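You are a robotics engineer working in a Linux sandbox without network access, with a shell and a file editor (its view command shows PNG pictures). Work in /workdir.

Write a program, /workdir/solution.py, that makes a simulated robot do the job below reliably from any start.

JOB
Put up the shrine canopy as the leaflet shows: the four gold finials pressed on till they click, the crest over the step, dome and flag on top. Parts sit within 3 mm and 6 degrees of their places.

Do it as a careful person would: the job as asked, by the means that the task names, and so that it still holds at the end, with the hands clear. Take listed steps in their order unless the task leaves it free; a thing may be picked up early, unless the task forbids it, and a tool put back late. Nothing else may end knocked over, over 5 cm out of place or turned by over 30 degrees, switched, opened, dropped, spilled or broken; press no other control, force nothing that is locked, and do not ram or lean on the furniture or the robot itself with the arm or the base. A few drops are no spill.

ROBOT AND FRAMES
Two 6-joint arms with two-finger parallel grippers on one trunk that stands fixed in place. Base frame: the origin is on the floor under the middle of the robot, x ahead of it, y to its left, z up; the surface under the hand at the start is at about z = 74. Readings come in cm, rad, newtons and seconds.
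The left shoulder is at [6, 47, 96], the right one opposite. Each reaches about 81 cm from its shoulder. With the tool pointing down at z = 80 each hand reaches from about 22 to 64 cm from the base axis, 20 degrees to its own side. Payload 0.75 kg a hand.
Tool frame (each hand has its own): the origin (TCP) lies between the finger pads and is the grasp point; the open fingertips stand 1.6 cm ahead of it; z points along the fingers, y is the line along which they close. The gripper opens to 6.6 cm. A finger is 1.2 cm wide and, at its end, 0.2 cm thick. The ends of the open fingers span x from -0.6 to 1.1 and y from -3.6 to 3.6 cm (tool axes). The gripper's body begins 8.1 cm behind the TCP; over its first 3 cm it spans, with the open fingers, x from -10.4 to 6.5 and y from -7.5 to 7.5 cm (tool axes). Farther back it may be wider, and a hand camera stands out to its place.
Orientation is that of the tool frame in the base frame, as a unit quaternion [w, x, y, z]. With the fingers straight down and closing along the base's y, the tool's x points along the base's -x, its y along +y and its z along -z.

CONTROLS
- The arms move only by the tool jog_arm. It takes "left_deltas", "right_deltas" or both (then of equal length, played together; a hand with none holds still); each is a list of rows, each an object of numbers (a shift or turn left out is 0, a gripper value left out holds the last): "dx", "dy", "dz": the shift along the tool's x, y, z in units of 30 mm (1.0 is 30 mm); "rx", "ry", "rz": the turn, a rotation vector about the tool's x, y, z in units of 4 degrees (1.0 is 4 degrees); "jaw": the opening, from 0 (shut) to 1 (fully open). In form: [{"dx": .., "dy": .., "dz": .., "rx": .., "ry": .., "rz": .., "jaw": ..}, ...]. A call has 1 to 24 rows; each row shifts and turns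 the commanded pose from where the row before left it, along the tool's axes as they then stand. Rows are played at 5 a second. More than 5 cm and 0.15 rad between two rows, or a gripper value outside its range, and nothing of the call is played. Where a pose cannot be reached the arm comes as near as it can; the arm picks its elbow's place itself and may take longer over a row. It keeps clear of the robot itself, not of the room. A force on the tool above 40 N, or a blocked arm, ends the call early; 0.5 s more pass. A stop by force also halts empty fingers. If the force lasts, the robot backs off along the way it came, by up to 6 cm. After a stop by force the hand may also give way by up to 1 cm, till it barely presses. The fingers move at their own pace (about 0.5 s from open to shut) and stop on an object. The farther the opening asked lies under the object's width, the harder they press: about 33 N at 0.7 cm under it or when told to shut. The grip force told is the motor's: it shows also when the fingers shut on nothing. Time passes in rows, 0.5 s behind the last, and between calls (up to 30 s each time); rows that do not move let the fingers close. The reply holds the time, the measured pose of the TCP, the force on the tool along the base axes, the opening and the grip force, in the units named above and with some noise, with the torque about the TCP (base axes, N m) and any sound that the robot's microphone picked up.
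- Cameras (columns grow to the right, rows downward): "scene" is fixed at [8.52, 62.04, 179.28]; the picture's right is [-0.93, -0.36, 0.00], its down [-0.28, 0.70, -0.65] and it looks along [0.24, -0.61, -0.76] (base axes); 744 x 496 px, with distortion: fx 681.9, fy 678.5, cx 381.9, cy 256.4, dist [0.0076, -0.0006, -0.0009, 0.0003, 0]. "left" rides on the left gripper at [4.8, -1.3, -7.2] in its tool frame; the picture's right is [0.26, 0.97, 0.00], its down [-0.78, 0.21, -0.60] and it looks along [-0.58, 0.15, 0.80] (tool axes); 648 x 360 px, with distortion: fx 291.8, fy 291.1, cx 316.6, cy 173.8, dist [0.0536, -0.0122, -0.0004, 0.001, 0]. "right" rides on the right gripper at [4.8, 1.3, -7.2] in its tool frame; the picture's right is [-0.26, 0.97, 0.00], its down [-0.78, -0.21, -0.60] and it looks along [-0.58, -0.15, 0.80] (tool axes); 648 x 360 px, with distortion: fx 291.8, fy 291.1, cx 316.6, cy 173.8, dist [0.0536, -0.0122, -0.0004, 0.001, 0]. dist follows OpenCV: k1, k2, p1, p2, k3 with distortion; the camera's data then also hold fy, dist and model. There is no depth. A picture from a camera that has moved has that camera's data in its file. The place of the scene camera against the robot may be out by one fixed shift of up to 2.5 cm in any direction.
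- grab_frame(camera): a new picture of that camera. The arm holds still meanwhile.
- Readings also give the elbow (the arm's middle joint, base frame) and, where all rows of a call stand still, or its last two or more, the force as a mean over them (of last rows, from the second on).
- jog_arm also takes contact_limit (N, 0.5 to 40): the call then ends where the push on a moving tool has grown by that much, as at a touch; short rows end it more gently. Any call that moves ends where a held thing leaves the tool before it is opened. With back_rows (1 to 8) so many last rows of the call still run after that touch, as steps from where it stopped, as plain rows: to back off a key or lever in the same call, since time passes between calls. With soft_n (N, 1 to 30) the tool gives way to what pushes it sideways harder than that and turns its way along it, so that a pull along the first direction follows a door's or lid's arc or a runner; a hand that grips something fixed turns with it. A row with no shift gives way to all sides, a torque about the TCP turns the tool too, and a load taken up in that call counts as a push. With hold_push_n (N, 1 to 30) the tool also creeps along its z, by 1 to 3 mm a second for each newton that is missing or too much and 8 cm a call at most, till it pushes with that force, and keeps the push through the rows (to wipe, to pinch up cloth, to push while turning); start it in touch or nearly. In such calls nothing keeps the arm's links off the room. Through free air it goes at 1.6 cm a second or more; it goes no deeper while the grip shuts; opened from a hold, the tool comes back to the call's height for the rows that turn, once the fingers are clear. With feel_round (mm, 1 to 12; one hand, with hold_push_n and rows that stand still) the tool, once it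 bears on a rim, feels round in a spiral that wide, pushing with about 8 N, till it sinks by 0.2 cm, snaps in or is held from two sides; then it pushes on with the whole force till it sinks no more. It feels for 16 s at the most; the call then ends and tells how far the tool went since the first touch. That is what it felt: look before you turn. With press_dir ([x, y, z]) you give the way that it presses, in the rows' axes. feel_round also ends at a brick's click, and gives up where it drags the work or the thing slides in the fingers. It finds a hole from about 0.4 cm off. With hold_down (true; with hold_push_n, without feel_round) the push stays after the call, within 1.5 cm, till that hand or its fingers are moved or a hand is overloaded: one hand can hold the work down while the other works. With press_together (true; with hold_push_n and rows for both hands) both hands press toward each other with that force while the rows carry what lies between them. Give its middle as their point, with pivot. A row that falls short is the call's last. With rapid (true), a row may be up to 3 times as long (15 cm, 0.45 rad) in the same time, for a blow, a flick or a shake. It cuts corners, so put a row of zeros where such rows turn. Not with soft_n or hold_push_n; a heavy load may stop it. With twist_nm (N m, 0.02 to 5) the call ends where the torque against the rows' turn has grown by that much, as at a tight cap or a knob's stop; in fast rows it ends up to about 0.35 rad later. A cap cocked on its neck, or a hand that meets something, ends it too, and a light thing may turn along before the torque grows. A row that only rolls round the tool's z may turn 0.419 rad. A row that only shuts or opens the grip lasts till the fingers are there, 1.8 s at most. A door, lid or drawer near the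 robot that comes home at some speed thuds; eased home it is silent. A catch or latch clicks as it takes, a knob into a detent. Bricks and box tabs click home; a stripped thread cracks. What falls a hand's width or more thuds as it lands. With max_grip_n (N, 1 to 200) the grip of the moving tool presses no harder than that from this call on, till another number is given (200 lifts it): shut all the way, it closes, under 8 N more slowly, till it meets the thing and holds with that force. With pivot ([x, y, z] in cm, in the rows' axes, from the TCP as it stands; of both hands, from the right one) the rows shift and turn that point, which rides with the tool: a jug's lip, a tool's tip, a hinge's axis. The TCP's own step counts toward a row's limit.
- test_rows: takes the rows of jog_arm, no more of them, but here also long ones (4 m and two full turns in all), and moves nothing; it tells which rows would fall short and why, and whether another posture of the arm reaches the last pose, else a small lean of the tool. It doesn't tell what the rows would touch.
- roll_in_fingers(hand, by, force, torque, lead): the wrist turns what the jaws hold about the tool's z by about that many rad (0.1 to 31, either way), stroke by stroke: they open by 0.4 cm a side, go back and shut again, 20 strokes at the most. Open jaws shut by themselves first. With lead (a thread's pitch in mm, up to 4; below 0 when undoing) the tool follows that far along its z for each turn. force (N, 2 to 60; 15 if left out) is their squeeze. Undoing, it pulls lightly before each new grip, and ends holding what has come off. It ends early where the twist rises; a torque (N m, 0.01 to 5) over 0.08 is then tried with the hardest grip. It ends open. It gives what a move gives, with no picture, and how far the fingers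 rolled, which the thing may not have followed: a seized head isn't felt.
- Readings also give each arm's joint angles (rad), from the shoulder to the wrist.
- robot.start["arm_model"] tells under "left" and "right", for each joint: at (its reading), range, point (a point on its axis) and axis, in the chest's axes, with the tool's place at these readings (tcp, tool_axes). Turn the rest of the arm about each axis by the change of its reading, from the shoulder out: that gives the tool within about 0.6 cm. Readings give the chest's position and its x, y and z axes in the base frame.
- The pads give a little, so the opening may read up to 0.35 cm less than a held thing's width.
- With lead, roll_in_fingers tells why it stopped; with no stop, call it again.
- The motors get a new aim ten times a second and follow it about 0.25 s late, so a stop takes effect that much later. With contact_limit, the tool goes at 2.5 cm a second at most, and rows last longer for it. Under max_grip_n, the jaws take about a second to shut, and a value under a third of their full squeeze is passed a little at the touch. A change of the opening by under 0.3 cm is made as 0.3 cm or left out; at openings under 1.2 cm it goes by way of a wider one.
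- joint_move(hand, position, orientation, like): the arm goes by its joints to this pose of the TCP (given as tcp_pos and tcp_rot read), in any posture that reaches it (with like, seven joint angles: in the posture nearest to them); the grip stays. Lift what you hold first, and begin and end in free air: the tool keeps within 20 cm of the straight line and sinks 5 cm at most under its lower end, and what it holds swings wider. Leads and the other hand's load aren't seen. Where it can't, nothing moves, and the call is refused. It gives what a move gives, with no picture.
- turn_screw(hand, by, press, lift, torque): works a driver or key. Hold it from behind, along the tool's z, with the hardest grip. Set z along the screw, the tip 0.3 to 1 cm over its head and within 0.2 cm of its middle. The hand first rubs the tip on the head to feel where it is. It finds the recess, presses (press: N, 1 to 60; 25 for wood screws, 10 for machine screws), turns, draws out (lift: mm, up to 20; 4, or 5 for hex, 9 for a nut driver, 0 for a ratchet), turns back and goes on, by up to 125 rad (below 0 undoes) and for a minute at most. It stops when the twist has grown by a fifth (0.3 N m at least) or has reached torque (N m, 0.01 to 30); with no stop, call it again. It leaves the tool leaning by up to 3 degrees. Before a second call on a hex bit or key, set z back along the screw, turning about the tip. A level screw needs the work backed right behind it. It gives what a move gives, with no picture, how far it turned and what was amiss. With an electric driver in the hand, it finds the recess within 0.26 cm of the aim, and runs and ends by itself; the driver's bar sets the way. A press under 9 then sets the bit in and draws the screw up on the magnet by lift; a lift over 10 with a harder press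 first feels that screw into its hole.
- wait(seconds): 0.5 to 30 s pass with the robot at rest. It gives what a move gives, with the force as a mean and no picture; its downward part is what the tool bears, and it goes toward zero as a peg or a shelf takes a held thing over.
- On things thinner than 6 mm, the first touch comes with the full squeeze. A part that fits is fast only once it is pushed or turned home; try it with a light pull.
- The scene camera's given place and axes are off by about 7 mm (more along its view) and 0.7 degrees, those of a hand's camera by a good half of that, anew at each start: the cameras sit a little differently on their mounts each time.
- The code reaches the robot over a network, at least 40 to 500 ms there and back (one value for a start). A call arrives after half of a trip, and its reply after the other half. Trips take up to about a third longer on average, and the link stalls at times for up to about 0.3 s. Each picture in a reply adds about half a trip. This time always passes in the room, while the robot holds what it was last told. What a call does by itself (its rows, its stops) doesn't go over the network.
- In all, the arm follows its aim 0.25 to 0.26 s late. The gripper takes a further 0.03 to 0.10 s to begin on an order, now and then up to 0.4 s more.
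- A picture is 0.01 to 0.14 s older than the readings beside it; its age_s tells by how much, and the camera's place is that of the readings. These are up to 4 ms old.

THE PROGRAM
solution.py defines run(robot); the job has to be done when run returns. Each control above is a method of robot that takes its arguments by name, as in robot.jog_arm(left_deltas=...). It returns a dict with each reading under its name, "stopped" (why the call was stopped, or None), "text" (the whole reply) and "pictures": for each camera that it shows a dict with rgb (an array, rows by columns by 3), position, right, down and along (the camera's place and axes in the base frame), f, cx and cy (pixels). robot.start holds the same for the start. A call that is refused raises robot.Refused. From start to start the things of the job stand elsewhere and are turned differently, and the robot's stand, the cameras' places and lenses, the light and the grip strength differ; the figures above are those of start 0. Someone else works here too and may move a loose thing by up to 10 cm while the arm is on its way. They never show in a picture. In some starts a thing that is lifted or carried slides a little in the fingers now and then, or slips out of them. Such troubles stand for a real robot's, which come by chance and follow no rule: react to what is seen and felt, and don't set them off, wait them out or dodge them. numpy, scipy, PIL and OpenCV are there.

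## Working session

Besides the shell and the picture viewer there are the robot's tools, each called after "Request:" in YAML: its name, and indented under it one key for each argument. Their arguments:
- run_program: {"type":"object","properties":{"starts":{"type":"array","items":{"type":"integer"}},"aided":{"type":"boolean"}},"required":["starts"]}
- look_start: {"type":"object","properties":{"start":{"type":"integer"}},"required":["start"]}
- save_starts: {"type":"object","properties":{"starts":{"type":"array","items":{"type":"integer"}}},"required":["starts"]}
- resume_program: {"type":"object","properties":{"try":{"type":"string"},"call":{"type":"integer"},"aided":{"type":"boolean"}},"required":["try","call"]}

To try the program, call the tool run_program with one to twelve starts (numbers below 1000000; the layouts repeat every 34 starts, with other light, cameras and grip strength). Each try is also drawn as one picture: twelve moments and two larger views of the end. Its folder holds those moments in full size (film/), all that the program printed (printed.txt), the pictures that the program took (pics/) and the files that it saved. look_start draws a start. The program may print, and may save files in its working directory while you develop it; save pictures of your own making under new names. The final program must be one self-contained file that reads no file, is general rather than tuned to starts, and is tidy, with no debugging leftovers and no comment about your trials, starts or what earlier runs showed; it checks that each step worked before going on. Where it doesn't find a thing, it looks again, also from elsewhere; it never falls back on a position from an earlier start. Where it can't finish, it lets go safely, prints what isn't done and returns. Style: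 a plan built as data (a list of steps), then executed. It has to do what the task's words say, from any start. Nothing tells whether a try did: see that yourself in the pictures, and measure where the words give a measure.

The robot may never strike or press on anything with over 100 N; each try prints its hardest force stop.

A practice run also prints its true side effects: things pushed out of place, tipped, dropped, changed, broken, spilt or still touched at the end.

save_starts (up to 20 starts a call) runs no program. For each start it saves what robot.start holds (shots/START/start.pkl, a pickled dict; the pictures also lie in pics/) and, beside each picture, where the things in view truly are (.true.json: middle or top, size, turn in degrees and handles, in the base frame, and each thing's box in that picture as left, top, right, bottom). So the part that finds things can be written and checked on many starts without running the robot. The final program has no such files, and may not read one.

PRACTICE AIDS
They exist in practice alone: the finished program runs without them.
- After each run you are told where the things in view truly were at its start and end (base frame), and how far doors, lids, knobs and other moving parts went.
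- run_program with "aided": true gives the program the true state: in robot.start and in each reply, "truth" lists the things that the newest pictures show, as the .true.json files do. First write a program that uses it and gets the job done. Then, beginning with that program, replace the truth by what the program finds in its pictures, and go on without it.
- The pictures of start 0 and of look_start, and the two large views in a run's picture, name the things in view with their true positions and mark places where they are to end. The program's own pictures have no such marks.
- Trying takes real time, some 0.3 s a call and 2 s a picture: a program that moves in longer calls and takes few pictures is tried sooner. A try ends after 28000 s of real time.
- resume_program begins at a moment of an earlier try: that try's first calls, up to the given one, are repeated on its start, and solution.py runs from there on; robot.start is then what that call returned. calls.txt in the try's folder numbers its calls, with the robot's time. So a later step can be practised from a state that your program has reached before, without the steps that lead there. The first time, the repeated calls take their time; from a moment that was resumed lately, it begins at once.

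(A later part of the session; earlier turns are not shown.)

```bash
cd /workdir; python3 dev/sum.py 030 | cut -c1-260; sed -n 1,75p runs/030_start32/log.txt | grep -v close | cut -c1-220
```

```text
## 030_start12 1356 END t 1676.1 cpu 264 bad,flagyaw ([], -1.0)
    316 the railing is not where it was | return_tray draw_tray draw reach_for insist @ put the tray back
   1147 the flag does not sit in its place | fit bring @ flag
## 030_start15 914 END t 1184.4 cpu 198 bad,flagyaw (['crest[0.3 0.  0. ]'], 1.0)
    104 the dome is not where it was | clear_way bring fetch take pick reach_for insist @ get the dome out of the way
## 030_start16 906 END t 1383.2 cpu 210 bad,flagyaw ([], 2.0)
## 030_start17 977 END t 1398.0 cpu 189 bad,flagyaw ([], 0.0)
    298 the railing is not where it was | run lower measure insist @ left railing
## 030_start19 911 END t 1054.2 cpu 182 bad,flagyaw ([], 0.0)
    272 the railing is not where it was | run approach watch measure insist @ left railing
## 030_start2 942 END t 1326.4 cpu 204 bad,flagyaw (['railing[-0.5 -0.1  1.4]'], -1.0)
    137 the screen is not where it was | fetch take pick reach_for @ back screen
    238 the railing is not where it was | fetch take pick reach_for insist @ right railing
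## 030_start20 905 END t 1299.0 cpu 206 bad,flagyaw ([], -2.0)
    836 the flag does not sit in its place | fit bring @ flag
## 030_start23 1635 END t 2281.8 cpu 253 bad,flagyaw ([], 1.0)
    215 the screen is not where it was | fetch take pick reach_for @ back screen
    579 TEXT joint_move stopped (left hand): the force on the tool passed its limit at 40 N (the readings are from after the stop); the commanded pose is now the measured on @ back left pillar
    579 stopped (left hand): the force on the tool passed its limit at 40 N (the readings are from after the stop); the commanded pose is now the measured one | fetch take p @ back left pillar
   1055 the flag is not where it was | fetch hand_over reach_for insist @ flag
   1289 found no grasp in which the flag can be seated | fetch @ flag
   1563 the flag is not where it was | run approach watch measure insist @ flag
## 030_start24 994 END t 1191.0 cpu 234 bad,flagyaw ([], -1.0)
    548 the plinth is not where it was | run enter measure insist @ roof
    842 TEXT jog_arm stopped in row 9 (right hand): the held thing left the tool; the commanded pose is now the measured one @ dome
    842 stopped in row 9 (right hand): the held thing left the tool; the commanded pose is now the measured one | fetch take pick lift glide play call @ dome
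## 030_start31 954 END t 1063.4 cpu 197 bad,flagyaw ([], -3.0)
## 030_start32 1169 END t 1214.7 cpu 246 bad,flagyaw (['pillar[ 24.5 -12.8  -0.8]', 'pillar[ 24.5 -24.6  -0.8]', 'pillar[  9.7 -12.8  -0.8]', 'pillar[  9.7 -24.6  -0.8]', 'finial[ 23.    1.6 -14. ]', 'finial[ 23.  -10.2 -14. ]', 'finial[  8.2   1.6 -14. ]', 'f
    172 TEXT jog_arm stopped in row 1 (right hand): the force on the tool passed its limit at 40 N (the readings are from after the stop); the commanded pose is now the meas @ draw the plinth within reach
    174 the plinth is not where it was | draw_plinth draw grip @ draw the plinth within reach
    197 TEXT jog_arm stopped in row 1 (right hand): the force on the tool passed its limit at 40 N (the readings are from after the stop); the commanded pose is now the meas @ draw the plinth within reach
    199 the plinth is not where it was | draw_plinth draw grip @ draw the plinth within reach
    223 TEXT jog_arm stopped in row 1 (right hand): the force on the tool passed its limit at 40 N (the readings are from after the stop); the commanded pose is now the meas @ draw the plinth within reach
    225 the plinth is not where it was | draw_plinth draw grip @ draw the plinth within reach
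    272 the right arm cannot follow a straight line there | draw_plinth draw glide @ draw the plinth within reach
    483 the screen does not go in | run @ back screen
## 030_start8 1001 END t 1358.3 cpu 197 bad,flagyaw ([], 0.0)
    187 the screen is not where it was | fetch take pick reach_for @ back screen
   0 == find the parts t 0.0 cpu 1
  66    relocated flag 52.6 [ 57.99 -26.32  74.43] 96.6785535264408
  69    relocated flag 36.6 [ 57.55 -26.31  74.76] 91.3896572560694
  72    confirm flag [None, True, True]
  79    confirm dome [False, False]
  88    relocated dome -12.599999999999994 [ 40.22 -15.24  77.75] 126.0933143476952
  91    relocated dome -30.599999999999994 [ 40.01 -17.36  75.35] 35.79175747047699
  94    confirm dome [None, None, None, True]
  94 == get the flag out of the way t 141.5 cpu 53
  94 [('parts tray', array([52.41, 15.51, 74.03]), -83), ('roof tray', array([ 47.7 , -46.01,  74.  ]), -96), ('plinth', array([ 55.91, -12.55,  74.02]), 81), ('dome', array([ 40.01, -17.36,  75.36]), 5), ('flag', array(
  94 flag right 213 cost 0.7 90.0 [0.   1.15 0.65]
 104    spots 718 103 [0.56 0.57 0.62 0.65 0.68]
 104    spot costs [ 8.99  9.02  9.16  9.29  9.4   9.46  9.59  9.69  9.84 10.38]
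 117    confirm flag [True, True]
 117 == get the dome out of the way t 202.7 cpu 106
 117 dome right 36 cost 0.4 15.0 [ 0.08 -0.31  5.96]
 138    tip [ 0.06 -0.12  2.94] rot [-0.68  0.   -0.06] [6.2, 3.2, -4.5] 77/87 62/69 90/151 210/225 [([40.0, -36.6, 81.9], 1)]
 141    tip [-0.08 -0.02  1.21] rot [-0.03 -0.01 -0.02] [2.7, 0.7, 4.5] 79/89 79/79 91/133 225/240 [([40.1, -36.5, 80.2], 1)]
 146    tip [ 0.01  0.07 -0.54] rot [-0.01 -0.27 -0.03] [2.3, 1.8, 4.6] 79/90 69/71 102/143 214/226 [([40.1, -36.6, 78.5], 1)]
 149    tip [-0.01  0.08 -1.1 ] rot [-0.01 -0.38 -0.14] [-1.2, 1.8, 14.6] 79/91 70/73 101/148 199/208 [([40.1, -36.6, 77.9], 1)]
 154    seated [ 0.01  0.03  0.11  0.34 -0.04  0.  ] 94/95 77/79 [([40.1, -36.6, 77.9], 0)]
 154 == draw the plinth within reach t 244.3 cpu 111
 172 TEXT jog_arm stopped in row 1 (right hand): the force on the tool passed its limit at 40 N (the readings are from after the stop); the commanded pose is now the measured one
 174 !! TROUBLE the plinth is not where it was | draw_plinth draw grip
 184    confirm plinth [True, True]
 197 TEXT jog_arm stopped in row 1 (right hand): the force on the tool passed its limit at 40 N (the readings are from after the stop); the commanded pose is now the measured one
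 199 !! TROUBLE the plinth is not where it was | draw_plinth draw grip
 209    confirm plinth [True, True]
 223 TEXT jog_arm stopped in row 1 (right hand): the force on the tool passed its limit at 40 N (the readings are from after the stop); the commanded pose is now the measured one
 225 !! TROUBLE the plinth is not where it was | draw_plinth draw grip
 235    confirm plinth [True, True]
 248    drawn [-0.15 -0.02 -0.01 -0.01 -0.17  0.68] [ 0.03  0.07 -0.08 -0.07  0.16  0.06] 1.74 31/35 193/248
 251    drawn [-0.11 -0.08  0.    0.08 -0.03  0.61] [ 0.04  0.07 -0.1  -0.09 -0.39  0.05] 1.74 29/34 175/239
 254    drawn [-0.04 -0.03 -0.01 -0.05  0.03  0.74] [ 0.04  0.07 -0.1  -0.05 -0.12  0.06] 1.74 29/34 164/218
 257    drawn [ 0.06  0.06  0.03 -0.07  0.04  0.75] [ 0.04  0.06 -0.09 -0.2   0.18  0.2 ] 1.74 29/34 157/203
 260    drawn [ 0.01 -0.1   0.   -0.04 -0.04  0.77] [ 0.06  0.06 -0.11 -0.26 -0.06  0.2 ] 1.74 29/34 134/179
 263    drawn [-0.1   0.14 -0.01 -0.04  0.15  1.19] [ 0.05  0.06 -0.12 -0.06  0.07  0.29] 1.74 28/33 129/176
 266    drawn [-0.03 -0.   -0.03 -0.02 -0.    1.28] [ 0.06  0.06 -0.15  0.08 -0.28  0.26] 1.74 30/35 124/166
 269    drawn [ 0.07 -0.01 -0.   -0.    0.02  1.27] [ 0.06  0.06 -0.14  0.01 -0.3   0.26] 1.74 27/32 129/169
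 272    drawn [ 0.08 -0.02 -0.01 -0.06  0.06  1.27] [ 0.06  0.06 -0.15 -0.07 -0.14  0.33] 1.74 28/33 122/162
 272 !! TROUBLE the right arm cannot follow a straight line there | draw_plinth draw glide
```

```bash
cd /workdir && awk '/== back screen/,/== back right pillar/' runs/030_start2/log.txt | cut -c1-200
```

```text
 128 == back screen t 235.2 cpu 96
 128 screen left 3 cost 4.3 30.0 [0.  0.  8.3]
 136       close 5.0 0 [-0.02 -0.06  0.08] [-20.6, 3.1, -0.3]
 136       close 2.0 0 [-0.02 -0.05  3.08] [-20.6, 3.1, -0.3]
 137       close 2.0 1 [-0.07 -1.14  2.48] [-3.7, 7.5, 16.0]
 137 !! TROUBLE the screen is not where it was | fit bring fetch take pick reach_for
 143    confirm parts tray [True, True]
 150    confirm screen [None, True, True]
 158       close 5.0 0 [-0.05 -0.11  0.04] [2.6, 0.9, 3.9]
 158       close 2.0 0 [-0.05 -0.1   3.04] [2.6, 0.9, 3.9]
 159       close 2.0 1 [-0.03 -0.03 -0.09] [1.0, 0.2, 3.1]
 160       close 0 0 [-0.04 -0.04  1.91] [1.0, 0.2, 3.1]
 161       close 0 1 [-0.04 -0.18 -0.11] [-10.1, 1.5, 3.5]
 162       close 0 2 [-0.03  0.02 -0.12] [-13.4, -1.0, 3.4]
 166    drawn [ 0.14  0.97 -0.02 -0.2  -0.01  1.74] [ 0.13  0.31 -0.48  0.31  0.21  1.31] 0.49 178/223 299/351
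 169    drawn [ 0.06  0.94 -0.02 -0.27  0.02  2.47] [ 0.09  0.3  -0.47 -0.33  0.46  1.54] 0.49 191/234 301/346
 172    drawn [ 0.03  0.86 -0.01 -0.31  0.02  2.7 ] [ 0.05  0.27 -0.39 -0.63  0.29  1.84] 0.51 182/222 280/329
 177 screen left 19 cost 4.7 45.0 [-3.4  0.   7.6]
 185       close 5.0 0 [-0.   -0.15 -0.07] [-15.5, 0.0, 1.0]
 185       close 2.0 0 [ 0.01 -0.13  2.93] [-15.5, 0.0, 1.0]
 186       close 2.0 1 [ 0.1   0.01 -0.16] [-4.1, 1.2, 3.7]
 187       close 0 0 [0.08 0.01 1.84] [-4.1, 1.2, 3.7]
 188       close 0 1 [-0.26  0.07  0.29] [27.5, -1.5, -3.7]
 189       close 0 2 [ 0.12 -0.02 -0.08] [28.4, 0.0, -4.4]
 203    tip [-0.06  0.09  2.8 ] rot [-0.23 -4.79 -0.18] [-9.4, 5.6, 1.1] 20/26 81/82 106/120 143/143 [([48.4, 0.9, 86.1], 5)]
 206    tip [ 0.22 -0.13  0.95] rot [-0.21 -4.59 -0.01] [0.0, 0.2, 3.0] 17/27 82/85 115/131 109/109 [([48.2, 0.6, 84.3], 5)]
 212    tip [ 0.24  0.09 -0.62] rot [-0.56 -4.21 -0.22] [-5.7, 4.7, 3.4] 14/26 65/65 112/130 83/83 [([48.4, 0.5, 82.7], 5)]
 215    tip [ 0.13  0.11 -0.72] rot [-0.53 -4.2  -0.31] [5.6, -2.9, 2.0] 16/25 66/66 111/128 84/84 [([48.4, 0.6, 82.6], 5)]
 218    tip [-0.06  0.1  -0.92] rot [-0.76 -4.33 -0.2 ] [6.3, -5.0, 1.4] 13/24 60/62 108/127 84/84 [([48.4, 0.8, 82.4], 5)]
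 221    tip [-0.11 -0.06 -0.91] rot [-0.28 -0.08 -0.33] [-1.0, 1.0, -6.6] 22/44 56/66 122/142 81/82 [([48.2, 0.4, 82.1], 0)]
 224    tip [ 0.01 -0.05 -1.44] rot [-0.65  0.04 -0.25] [-3.4, 4.5, 6.0] 18/36 93/100 122/142 79/79 [([48.3, 0.3, 81.5], 0)]
 229    seated [-0.   -0.02 -0.05 -0.29  0.24 -0.12] 42/82 103/116 [([48.3, 0.3, 81.5], 0)]
 229 == put the tray back t 368.0 cpu 111
 229 == right railing t 368.0 cpu 111
 229 railing left 74 cost 5.4 45.0 [-3.01  0.    2.81]
 238 !! TROUBLE the railing is not where it was | fit bring fetch take pick reach_for insist
 243    confirm parts tray [True, True]
 249    confirm railing [True, True]
 249 railing left 73 cost 5.5 45.0 [-3.01  0.    2.81]
 254       close 5.0 0 [ 0.17 -0.07  0.17] [-5.4, -0.8, 4.2]
 254       close 2.0 0 [ 0.2  -0.08  3.17] [-5.4, -0.8, 4.2]
 255       close 2.0 1 [ 0.01 -0.03 -0.08] [1.9, 1.7, 4.3]
 256       close 0 0 [ 0.02 -0.02  1.9 ] [1.9, 1.7, 4.3]
 257       close 0 1 [0.02 0.04 0.05] [4.7, 2.0, 3.4]
 271    tip [0.09 0.19 2.63] rot [ 1.26 -6.98 -0.6 ] [-3.1, 11.3, 2.0] 21/29 46/69 164/174 81/97 [([42.0, -6.9, 82.4], 7)]
 274    tip [ 0.37 -0.02  1.11] rot [ 0.07 -7.12 -0.01] [-4.1, 10.6, 3.8] 20/28 39/56 171/178 64/90 [([42.3, -7.0, 80.9], 7)]
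 280    tip [ 0.31  0.04 -0.57] rot [-0.   -7.14 -0.16] [-6.2, 18.7, 3.2] 4/14 34/44 139/156 45/78 [([42.2, -7.0, 79.2], 7)]
 283    tip [ 0.23 -0.07 -0.59] rot [-0.31 -7.12 -0.16] [0.0, 4.9, 2.0] 2/13 31/42 150/163 48/86 [([42.1, -7.0, 79.2], 7)]
 286    tip [ 0.1  -0.06 -0.64] rot [-0.3  -7.51 -0.13] [4.8, -10.3, -0.3] 1/12 33/45 145/160 52/85 [([42.0, -7.0, 79.1], 7)]
 289    tip [ 0.21 -0.03 -0.67] rot [-0.23 -7.8  -0.3 ] [5.7, -9.3, 1.3] 1/12 36/46 144/163 45/83 [([42.0, -7.0, 79.1], 7)]
 292    tip [ 0.15 -0.04 -0.54] rot [-0.36 -0.26  0.17] [-5.6, 17.1, -1.4] 3/8 37/38 121/132 49/89 [([42.2, -6.9, 78.8], 1)]
 295    tip [ 0.1  -0.05 -1.35] rot [-0.84 -0.39 -0.26] [-6.8, 19.3, 5.3] 4/11 41/45 118/124 37/78 [([42.2, -6.9, 78.0], 0)]
 300    seated [-0.02  0.02  0.01  0.12  0.15  0.21] 39/44 54/60 [([42.2, -6.9, 78.0], 0)]
 300 == left railing t 460.9 cpu 124
 300 railing left 67 cost 2.1 16.0 [ 3.3  -0.    4.31]
 307       close 5.0 0 [-0.02  0.01  0.11] [13.6, -12.5, -3.6]
 307       close 2.0 0 [-0.03 -0.    3.11] [13.6, -12.5, -3.6]
 308       close 2.0 1 [0.04 0.01 0.11] [4.0, -2.2, 4.4]
 309       close 0 0 [0.05 0.01 2.07] [4.0, -2.2, 4.4]
 310       close 0 1 [ 0.07 -0.03  0.07] [3.7, -3.6, 4.2]
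 321    tip [-0.56 -0.34  1.29] rot [-7.35  5.94  0.3 ] [5.2, -8.9, -3.1] 32/45 14/85 153/208 117/140 [([42.1, 7.9, 83.9], 12)]
 324    tip [-0.39  0.09  1.26] rot [0.14 8.19 0.11] [7.2, -12.8, -3.4] 38/44 14/85 200/246 112/133 [([41.8, 8.3, 83.9], 13)]
 329    tip [-0.32 -0.02 -0.55] rot [ 0.13  8.32 -0.12] [0.7, -2.9, 4.6] 25/33 11/69 166/208 82/113 [([41.7, 8.3, 81.9], 12)]
 332    tip [-0.06 -0.28 -0.81] rot [-0.2   8.63  0.17] [3.1, -4.9, 3.2] 25/28 11/66 128/168 81/100 [([41.4, 8.6, 81.6], 12)]
 335    tip [ 0.07 -0.35 -0.94] rot [-0.29  8.95  0.23] [3.3, -4.8, 1.6] 23/27 13/65 115/165 99/116 [([41.3, 8.6, 81.5], 12)]
 338    tip [ 0.35 -0.1  -0.68] rot [-0.28 -0.23  0.19] [-9.2, 11.1, -0.1] 25/28 17/72 110/170 84/106 [([42.0, 8.3, 81.4], 4)]
 341    tip [-0.3   0.18 -1.54] rot [0.18 2.51 0.54] [3.1, -3.8, 2.8] 25/27 30/86 125/184 75/98 [([42.4, 8.1, 80.5], 4)]
 344    tip [ 0.09 -0.17 -1.8 ] rot [-0.32  0.18  0.46] [-10.0, 11.7, 0.2] 25/27 25/50 74/123 79/103 [([42.3, 8.4, 80.2], 3)]
 349    seated [ 0.1  -0.16 -0.07  1.42  0.98  0.63] 17/21 29/73 [([42.3, 8.3, 79.4], 0)]
 349 == back right pillar t 522.9 cpu 130
```

View /workdir/runs/030_start2/film.png

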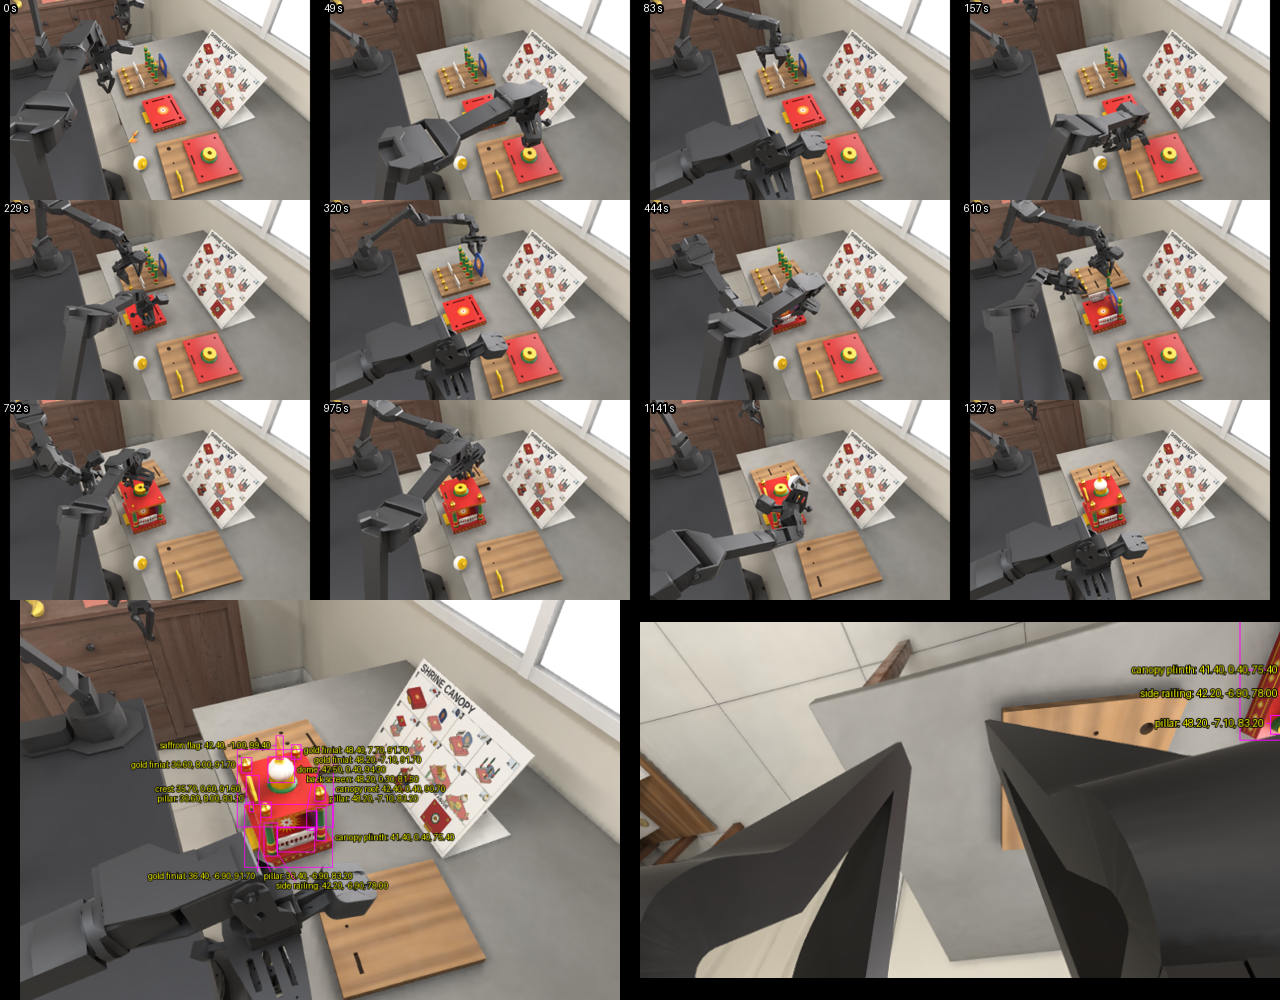

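```bash
cd /workdir && wc -l src/*.py && cat src/00_head.py src/10_maths.py src/20_shapes.py
```

```text
    43 src/00_head.py
   119 src/10_maths.py
   192 src/20_shapes.py
   241 src/30_vision.py
   317 src/40_world.py
    96 src/45_finding.py
   121 src/50_room.py
   203 src/60_rig.py
   136 src/65_scout.py
   133 src/70_grasps.py
   299 src/80_handling.py
   122 src/85_seating.py
   254 src/90_job.py
    60 src/95_plan.py
  2336 total
"""Put up the shrine canopy with two arms and their hand cameras.

The program keeps a model of the table: every part as a few convex pieces, and a
Kalman filter over their poses and the errors of both arms, fed by the edges in each
picture. Grasps, hand-overs and paths are planned in that model. The job itself is the
list PLAN at the end of the file. Lengths are in cm, angles in rad unless noted.
"""
from collections import Counter
from contextlib import suppress
from dataclasses import dataclass
from functools import cache
from itertools import product

import cv2
import numpy as np
from numpy.linalg import inv, norm
from scipy.sparse.csgraph import dijkstra
from scipy.spatial.transform import Rotation

cv2.setNumThreads(1)
RNG = np.random.default_rng(0)
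DEG = np.pi / 180
TABLE = 74.0
HANDS = ("left", "right")
OTHER = {"left": "right", "right": "left"}


class Trouble(Exception):
    """A step did not go as planned; it may be tried again."""


class NoWay(Trouble):
    """No grasp or path was found."""


class Astray(Trouble):
    """A thing is not where the model has it."""

    def __init__(self, thing):
        super().__init__(f"the {thing.name} is not where it was")
        self.thing = thing


# ---------------------------------------------------------------- poses and kinematics

def turn(axis, angle):
    """Pose(s) turned about a coordinate axis (0, 1, 2 for x, y, z)."""
    angle = np.asarray(angle, float)
    i, j = (axis + 1) % 3, (axis + 2) % 3
    pose = np.tile(np.eye(4), angle.shape + (1, 1))
    pose[..., i, i] = pose[..., j, j] = np.cos(angle)
    pose[..., j, i] = np.sin(angle)
    pose[..., i, j] = -np.sin(angle)
    return pose


def shift(x, y=None, z=None):
    """Pose(s) shifted by a vector, or by three coordinates."""
    vector = np.asarray(x, float) if y is None else np.stack(np.broadcast_arrays(x, y, z), -1)
    pose = np.tile(np.eye(4), vector.shape[:-1] + (1, 1))
    pose[..., :3, 3] = vector
    return pose


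def from_twist(twist):
    pose = shift(twist[:3])
    pose[:3, :3] = Rotation.from_rotvec(twist[3:]).as_matrix()
    return pose


def to_twist(pose):
    return np.r_[pose[:3, 3], Rotation.from_matrix(pose[:3, :3]).as_rotvec()]


def apply(pose, points):
    """Points (n, 3) moved by a pose, or by each of a stack of poses."""
    return np.asarray(points) @ pose[..., :3, :3].swapaxes(-1, -2) + pose[..., None, :3, 3]


def adjoint(pose):
    """Maps a twist in the pose's own frame to the same twist in the outer frame."""
    rot, out = pose[:3, :3], np.zeros((6, 6))
    out[:3, :3] = out[3:, 3:] = rot
    out[:3, 3:] = np.cross(pose[:3, 3], rot.T).T
    return out


def unit(vector):
    return vector / (norm(vector, axis=-1, keepdims=True) + 1e-12)


def wrap(angle):
    return (angle + np.pi) % (2 * np.pi) - np.pi


def heading(vector):
    return np.arctan2(vector[..., 1], vector[..., 0])


def lean_of(pose):
    return np.arccos(np.clip(pose[..., 2, 2], -1, 1))


def between(start, goal, share):
    """The pose a share of the way from one to another."""
    return start @ from_twist(share * to_twist(inv(start) @ goal))


def apart_by(start, goal):
    """How far the rim of a board moves between two poses."""
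    twist = to_twist(inv(start) @ goal)
    return norm(twist[:2]) + 10 * abs(twist[5])


SHOULDER = {"left": np.array([6.0, 47.0, 96.0]), "right": np.array([6.0, -47.0, 96.0])}
MIRROR = {"left": np.array([-1, 1, 1, -1, 1, -1]), "right": np.ones(6)}
JOINT_AXES = (2, 1, 1, 2, 1, 2)
UPPER_ARM, FOREARM, HAND_LENGTH = np.array([5.955, 0.0, 30.0]), 30.0, 19.974
JOINT_LOW = np.array([-3.05, -1.81, 0.2, -3.05, -1.83, -3.05])
JOINT_HIGH = np.array([3.05, 1.22, 3.1, 3.05, 2.19, 3.05])


def links(hand, joints):
    """Frames of the six joints, and last that of the tool, for joint angles (..., 6)."""
    joints = np.asarray(joints) * MIRROR[hand]
    steps = (SHOULDER[hand], (0, 0, 0), UPPER_ARM, (0, 0, FOREARM), (0, 0, 0), (0, 0, 0))
    frames, frame = [], np.eye(4)
    for k, (step, axis) in enumerate(zip(steps, JOINT_AXES)):
        frame = frame @ shift(step) @ turn(axis, joints[..., k])
        frames.append(frame)
    return frames + [frame @ shift(0, 0, HAND_LENGTH)]


def forward(hand, joints):
    return links(hand, joints)[-1]


def jacobian(hand, joints):
    """Twist of the tool, in its own frame, for each joint's turn."""
    frames = links(hand, joints)
    back = inv(frames[-1])
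    columns = [adjoint(back @ frame)[:, 3 + axis] for frame, axis in zip(frames, JOINT_AXES)]
    return np.array(columns).T * MIRROR[hand]


def inverse(hand, tool, flip=False):
    """Joint angles (elbow up) for tool poses, and the reach that is left to the wrist."""
    wrist = tool[..., :3, 3] - HAND_LENGTH * tool[..., :3, 2] - SHOULDER[hand]
    upper, crook = norm(UPPER_ARM), np.arctan2(UPPER_ARM[0], UPPER_ARM[2])
    span = norm(wrist, axis=-1)
    bend = np.arccos(np.clip((span ** 2 - upper ** 2 - FOREARM ** 2) / (2 * upper * FOREARM), -1, 1))
    waist = heading(wrist)
    pitch = (np.arctan2(norm(wrist[..., :2], axis=-1), wrist[..., 2]) - crook
             - np.arctan2(FOREARM * np.sin(bend), upper + FOREARM * np.cos(bend)))
    rest = turn(1, -pitch - bend - crook) @ turn(2, -waist) @ tool
    roll, nod = heading(rest[..., :3, 2]), lean_of(rest)
    spin = np.arctan2(rest[..., 2, 1], -rest[..., 2, 0])
    half = np.where(flip, np.pi, 0.0)
    joints = [waist, pitch, bend + crook, wrap(roll + half), np.where(flip, -nod, nod), wrap(spin + half)]
    return np.stack(joints, -1) * MIRROR[hand], upper + FOREARM - span


# ---------------------------------------------------------------- shapes of the things

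ANY, RED, ORANGE, YELLOW, GOLD, GREEN, BLUE, WOOD, WHITE, DARK, ROBOT, GLARE = range(12)
SIDES = 20


@dataclass
class Piece:
    """A convex piece between two polygons.

    Its kind tells which edges show: all ("flat"), rims and outline ("round"), only the
    upper polygon ("print", which has no bulk) or none ("blank").
    """
    lower: np.ndarray
    upper: np.ndarray
    colour: int
    kind: str = "flat"

    def hull(self):
        """The two polygons, with a cone widened to a cylinder."""
        if self.kind != "round":
            return self.lower, self.upper
        radius = max(self.lower[0, 0], self.upper[0, 0])
        return ring(radius, self.lower[0, 2]), ring(radius, self.upper[0, 2])


def ring(radius, z, x=0.0, y=0.0):
    angle = np.arange(SIDES) * 2 * np.pi / SIDES
    return np.c_[x + 1.005 * radius * np.cos(angle), y + 1.005 * radius * np.sin(angle), np.full(SIDES, z)]


def square(x0, x1, y0, y1, z):
    return np.array([(x0, y0, z), (x1, y0, z), (x1, y1, z), (x0, y1, z)], float)


def box(x0, x1, y0, y1, z0, z1, colour, kind="flat"):
    return [Piece(square(x0, x1, y0, y1, z0), square(x0, x1, y0, y1, z1), colour, kind)]


def lathe(start, *steps):
    """Turned body from a start (radius, z) and steps (radius, z, colour)."""
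    points = [start] + [step[:2] for step in steps]
    return [Piece(ring(*a), ring(*b), step[2], "round")
            for a, b, step in zip(points, points[1:], steps) if b[1] > a[1]]


def plate(outline, colour, half=0.3, kind="flat"):
    """Upright plate with a convex outline of (x, z) points."""
    faces = [np.array([(x, y, z) for x, z in outline], float) for y in (half, -half)]
    return [Piece(*faces, colour, kind)]


def mirrored(half):
    return list(half) + [(-x, z) for x, z in reversed(half) if x]


def spot(x, y, z, radius, colour=DARK):
    return [Piece(ring(radius, z, x, y), ring(radius, z + 0.004, x, y), colour, "print")]


def slot(x, y, z, length, width):
    return box(x - length / 2, x + length / 2, y - width / 2, y + width / 2, z, z + 0.004, DARK, "print")


def moved(pieces, pose):
    return [Piece(apply(pose, p.lower), apply(pose, p.upper), p.colour, p.kind) for p in pieces]


def planes_of(a, b):
    """Outward normals and offsets of the sides, then of the two ends, padded to one length."""
    caps = [np.cross(c, np.roll(c, -1, 0)).sum(0) for c in (a, b)]
    normals = unit(np.vstack([np.cross(np.roll(a + b, -1, 0) - a - b, b - a), caps]))
    anchors = np.vstack([a, a[0], b[0]])
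    normals *= np.sign(((anchors - (a + b).mean(0) / 2) * normals).sum(1))[:, None]
    return np.c_[normals, (normals * anchors).sum(1)][np.minimum(np.arange(SIDES + 2), len(a) + 1)]


def ball_round(points):
    middle = (points.min(0) + points.max(0)) / 2
    return np.r_[middle, norm(points - middle, axis=1).max()]


class Shape:
    """Pieces made ready for ray casts, distance tests and edge tracking."""

    def __init__(self, pieces):
        self.pieces = pieces
        self.corners = np.vstack([np.vstack([p.lower, p.upper]) for p in pieces])
        self.colours = np.array([p.colour for p in pieces])
        self.solid = np.array([p.kind != "print" for p in pieces])
        self.planes = np.array([planes_of(p.lower, p.upper) for p in pieces])
        self.hulls = np.array([planes_of(*p.hull()) for p in pieces])
        self.balls = np.array([ball_round(np.vstack(p.hull())) for p in pieces])
        self.middle, self.radius = ball_round(self.corners)[:3], ball_round(self.corners)[3]
        marks, spacing = [np.zeros((0, 9))], min(0.4, self.radius / 14)
        for k, piece in enumerate(pieces):
            a, b, n = piece.lower, piece.upper, len(piece.lower)
            along_a, along_b = np.roll(a, -1, 0) - a, np.roll(b, -1, 0) - b
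            edges = [(b[i], along_b[i], i, n + 1, 0) for i in range(n) if piece.kind != "blank"]
            if piece.kind in ("flat", "round"):
                edges += [(a[i], along_a[i], i, n, 0) for i in range(n)]
                edges += [(a[i], b[i] - a[i], i, (i - 1) % n, piece.kind == "round") for i in range(n)]
            for start, along, one, two, smooth in edges:
                count = int(np.clip(norm(along) / spacing, 1, 30))
                points = start + np.outer((np.arange(count) + 0.5) / count, along)
                rest = [*unit(along), k * (SIDES + 2) + one, k * (SIDES + 2) + two, smooth]
                marks.append(np.c_[points, np.tile(rest, (count, 1))])
        marks = np.vstack(marks)
        self.points, self.tangents = marks[:, :3], marks[:, 3:6]
        self.faces, self.smooth = marks[:, 6:8].astype(int), marks[:, 8] > 0


# Parts have their origin where they seat, x to the right, y to the back and z up.
CORNERS = [(-7.4, 5.9), (7.4, 5.9), (-7.4, -5.9), (7.4, -5.9)]
TRAY_TOP, PLINTH_TOP, PILLAR_TOP, ROOF_TOP, HUB_TOP, DOME_TOP = 2.0, 2.8, 12.2, 1.0, 3.4, 5.0
UPRIGHT = turn(0, 90 * DEG)
DOME_HOLE = (-8, -9.5)

SHAPES = {name: Shape(pieces) for name, pieces in {
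    "plinth": box(-9.5, 9.5, -8, 8, 0, PLINTH_TOP - 0.01, ANY)
    + box(-9.5, 9.5, -8, 8, PLINTH_TOP - 0.01, PLINTH_TOP, RED)
    + box(-3.5, 3.5, -9.8, -8, 0, 1.4, YELLOW)
    + [p for x, y in CORNERS for p in spot(x, y, PLINTH_TOP, 0.64)]
    + slot(0, 5.9, PLINTH_TOP, 10.08, 0.68)
    + slot(-7.4, 0, PLINTH_TOP, 0.68, 6.48) + slot(7.4, 0, PLINTH_TOP, 0.68, 6.48)
    + [Piece(ring(3.2, PLINTH_TOP), ring(3.2, PLINTH_TOP + 0.004), ANY, "blank")],
    "roof": box(-9.5, 9.5, -8, 8, 0, ROOF_TOP - 0.01, ANY)
    + box(-9.5, 9.5, -8, 8, ROOF_TOP - 0.01, ROOF_TOP, RED)
    + lathe((3.4, ROOF_TOP), (3.4, 1.13, GREEN), (2.6, 1.52, GREEN), (2.6, HUB_TOP, YELLOW))
    + [p for x, y in CORNERS for p in spot(x, y, ROOF_TOP, 0.44)]
    + slot(0, -6.8, ROOF_TOP, 4.08, 0.68) + spot(0, 0, HUB_TOP, 0.84),
    "screen": plate(mirrored([(6, 0)] + [(6 * np.cos(a), 8.2 + 2.6 * np.sin(a))
                                         for a in np.arange(5) * 18 * DEG] + [(0, 10.8)]), BLUE)
    + plate(mirrored([(5, -1.4), (5, 0)]), BLUE)
    + [Piece(*(apply(shift(0, y, 5.4) @ UPRIGHT, ring(3.9, 0)) for y in (-0.3, -0.304)), ANY, "blank")]
    + moved(spot(0, 0, 0.305, 0.48, RED), shift(0, 0, 5.4) @ UPRIGHT),
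    "railing": plate(mirrored([(4.4, 2.66), (4.4, 3.8)]), WHITE) + plate(mirrored([(4.4, 0), (4.4, 0.74)]), WHITE)
    + plate(mirrored([(3.2, -1.4), (3.2, 0)]), WHITE) + plate(mirrored([(4.15, 0.74), (4.15, 2.66)]), ANY, 0.25, "blank"),
    "crest": plate(mirrored([(4.2, 0), (4.2, 1.0), (3.2, 2.0), (2.2, 2.1)]), YELLOW)
    + plate(mirrored([(2.2, 2.1), (1.3, 3.3), (0, 4.2)]), YELLOW) + plate(mirrored([(2, -1), (2, 0)]), YELLOW),
    "pillar": lathe((0.45, -1.4), (0.6, -1.25, GREEN), (0.6, 0, GREEN), (1.1, 0, GREEN), (1.1, 1.15, GREEN),
                    (0.8, 1.5, YELLOW), (1.04, 1.8, YELLOW), (1.08, 2.25, RED), (0.78, 3.45, RED),
                    (0.97, 3.68, YELLOW), (0.83, 3.98, YELLOW), (0.83, 9.78, GREEN), (0.99, 10.05, YELLOW),
                    (0.76, 10.4, YELLOW), (0.95, 11.0, RED), (1.1, 11.4, GREEN), (1.1, PILLAR_TOP, GREEN),
                    (0.4, PILLAR_TOP, YELLOW), (0.4, 14.0, YELLOW), (0.2, 14.2, YELLOW)),
    "finial": lathe((0.93, 0), (0.93, 0.24, GOLD), (0.78, 0.5, GOLD), (0.98, 0.8, GOLD), (1.04, 1.8, GOLD),
                    (0.48, 2.29, YELLOW), (0.67, 2.59, GOLD), (0.08, 3.42, YELLOW)),
    "dome": lathe((0.65, -1.2), (0.8, -1.05, YELLOW), (0.8, 0, YELLOW), (2.25, 0, YELLOW), (2.25, 0.28, YELLOW),
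                  (2.64, 0.9, WHITE), (2.78, 1.7, WHITE), (2.57, 2.6, WHITE), (1.99, 3.4, WHITE), (1.19, 4.0, WHITE),
                  (0.75, 4.4, YELLOW), (0.9, 4.75, YELLOW), (0.8, DOME_TOP, YELLOW)) + spot(0, 0, DOME_TOP, 0.29),
    "flag": lathe((0.15, -1.4), (0.25, -1.3, YELLOW), (0.25, 0, YELLOW), (0.64, 0, ORANGE), (0.64, 1.3, ORANGE),
                  (0.25, 1.6, ORANGE), (0.25, 5.5, YELLOW))
    + plate([(0.2, 2.7), (3.35, 2.45), (1.85, 3.65), (0.2, 3.9)], ORANGE, 0.06)
    + plate([(0.2, 3.9), (1.85, 3.65), (2.85, 3.95), (0.2, 5.45)], ORANGE, 0.06),
    "parts tray": box(-12, 12, -14, 14, 0, TRAY_TOP, WOOD),
    "roof tray": box(-12, 12, -14, 14, 0, TRAY_TOP, WOOD)
    + spot(*DOME_HOLE, TRAY_TOP, 0.84) + spot(-2, -9.5, TRAY_TOP, 0.29),
}.items()}

TURNED = ("pillar", "finial", "dome")

# The things that stand loose on the table, and where the other parts come in the two trays.
KIT = {
    "parts tray": [("screen", 0, 11)] + [("railing", x, -3.5) for x in (-6, 6)]
    + [(name, x, y) for name, y in (("pillar", 4), ("finial", -10.5)) for x in (-8.4, -2.8, 2.8, 8.4)],
    "roof tray": [("roof", 0, 5), ("crest", 6.6, -9.5)],
    "plinth": [], "dome": [], "flag": [],
}
BOARDS = ("parts tray", "roof tray", "plinth")

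# Room to keep clear of: the leaning leaflet, the finished shrine, and the table before it is known.
BACKDROP = Shape(moved(box(0, 10, -90, 90, 0, 34, ANY, "blank"), turn(1, 28 * DEG)))
SHRINE = Shape(box(-9.5, 9.5, -9.8, 8, 0, 20, ANY, "blank"))
UNKNOWN = Shape(box(20, 80, -80, 60, TABLE, TABLE + 17, ANY, "blank"))

# The gripper in the tool frame; the finger is the one at +y, with the jaws shut.
FINGER = ([Piece(square(-0.6, 0.65, 0, 0.25, 1.6), square(-3.1, 2.3, 0.1, 2.65, -4.5), ROBOT, "blank")]
          + box(-3.1, 2.5, 0.1, 2.65, -7.5, -4.5, ROBOT, "blank"))
FINGERS = [Shape(FINGER), Shape(moved(FINGER, np.diag([1.0, -1.0, 1.0, 1.0])))]
PALM = Shape([p for sides in ((-3.3, 1.8, -7.5, 7.5, -10, -7.5), (-10.4, -3.3, -2.3, 2.3, -14, -9.3),
                              (-3.8, 3.4, -3.2, 3.2, -23, -10), (1.8, 6.5, -2.6, 2.6, -9.3, -6.8))
              for p in box(*sides, ROBOT, "blank")])
ARM = Shape(box(-2.6, 2.6, -2.6, 2.6, -FOREARM, 0, ROBOT, "blank"))


def arm_shapes(frames, gap):
    """Fingers, palm and forearm, placed by the frames of an arm's joints and tool."""
    tool = frames[-1]
    return [(FINGERS[0], tool @ shift(0, gap / 2, 0)), (FINGERS[1], tool @ shift(0, -gap / 2, 0)), (PALM, tool),
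            (ARM, frames[3])]
```

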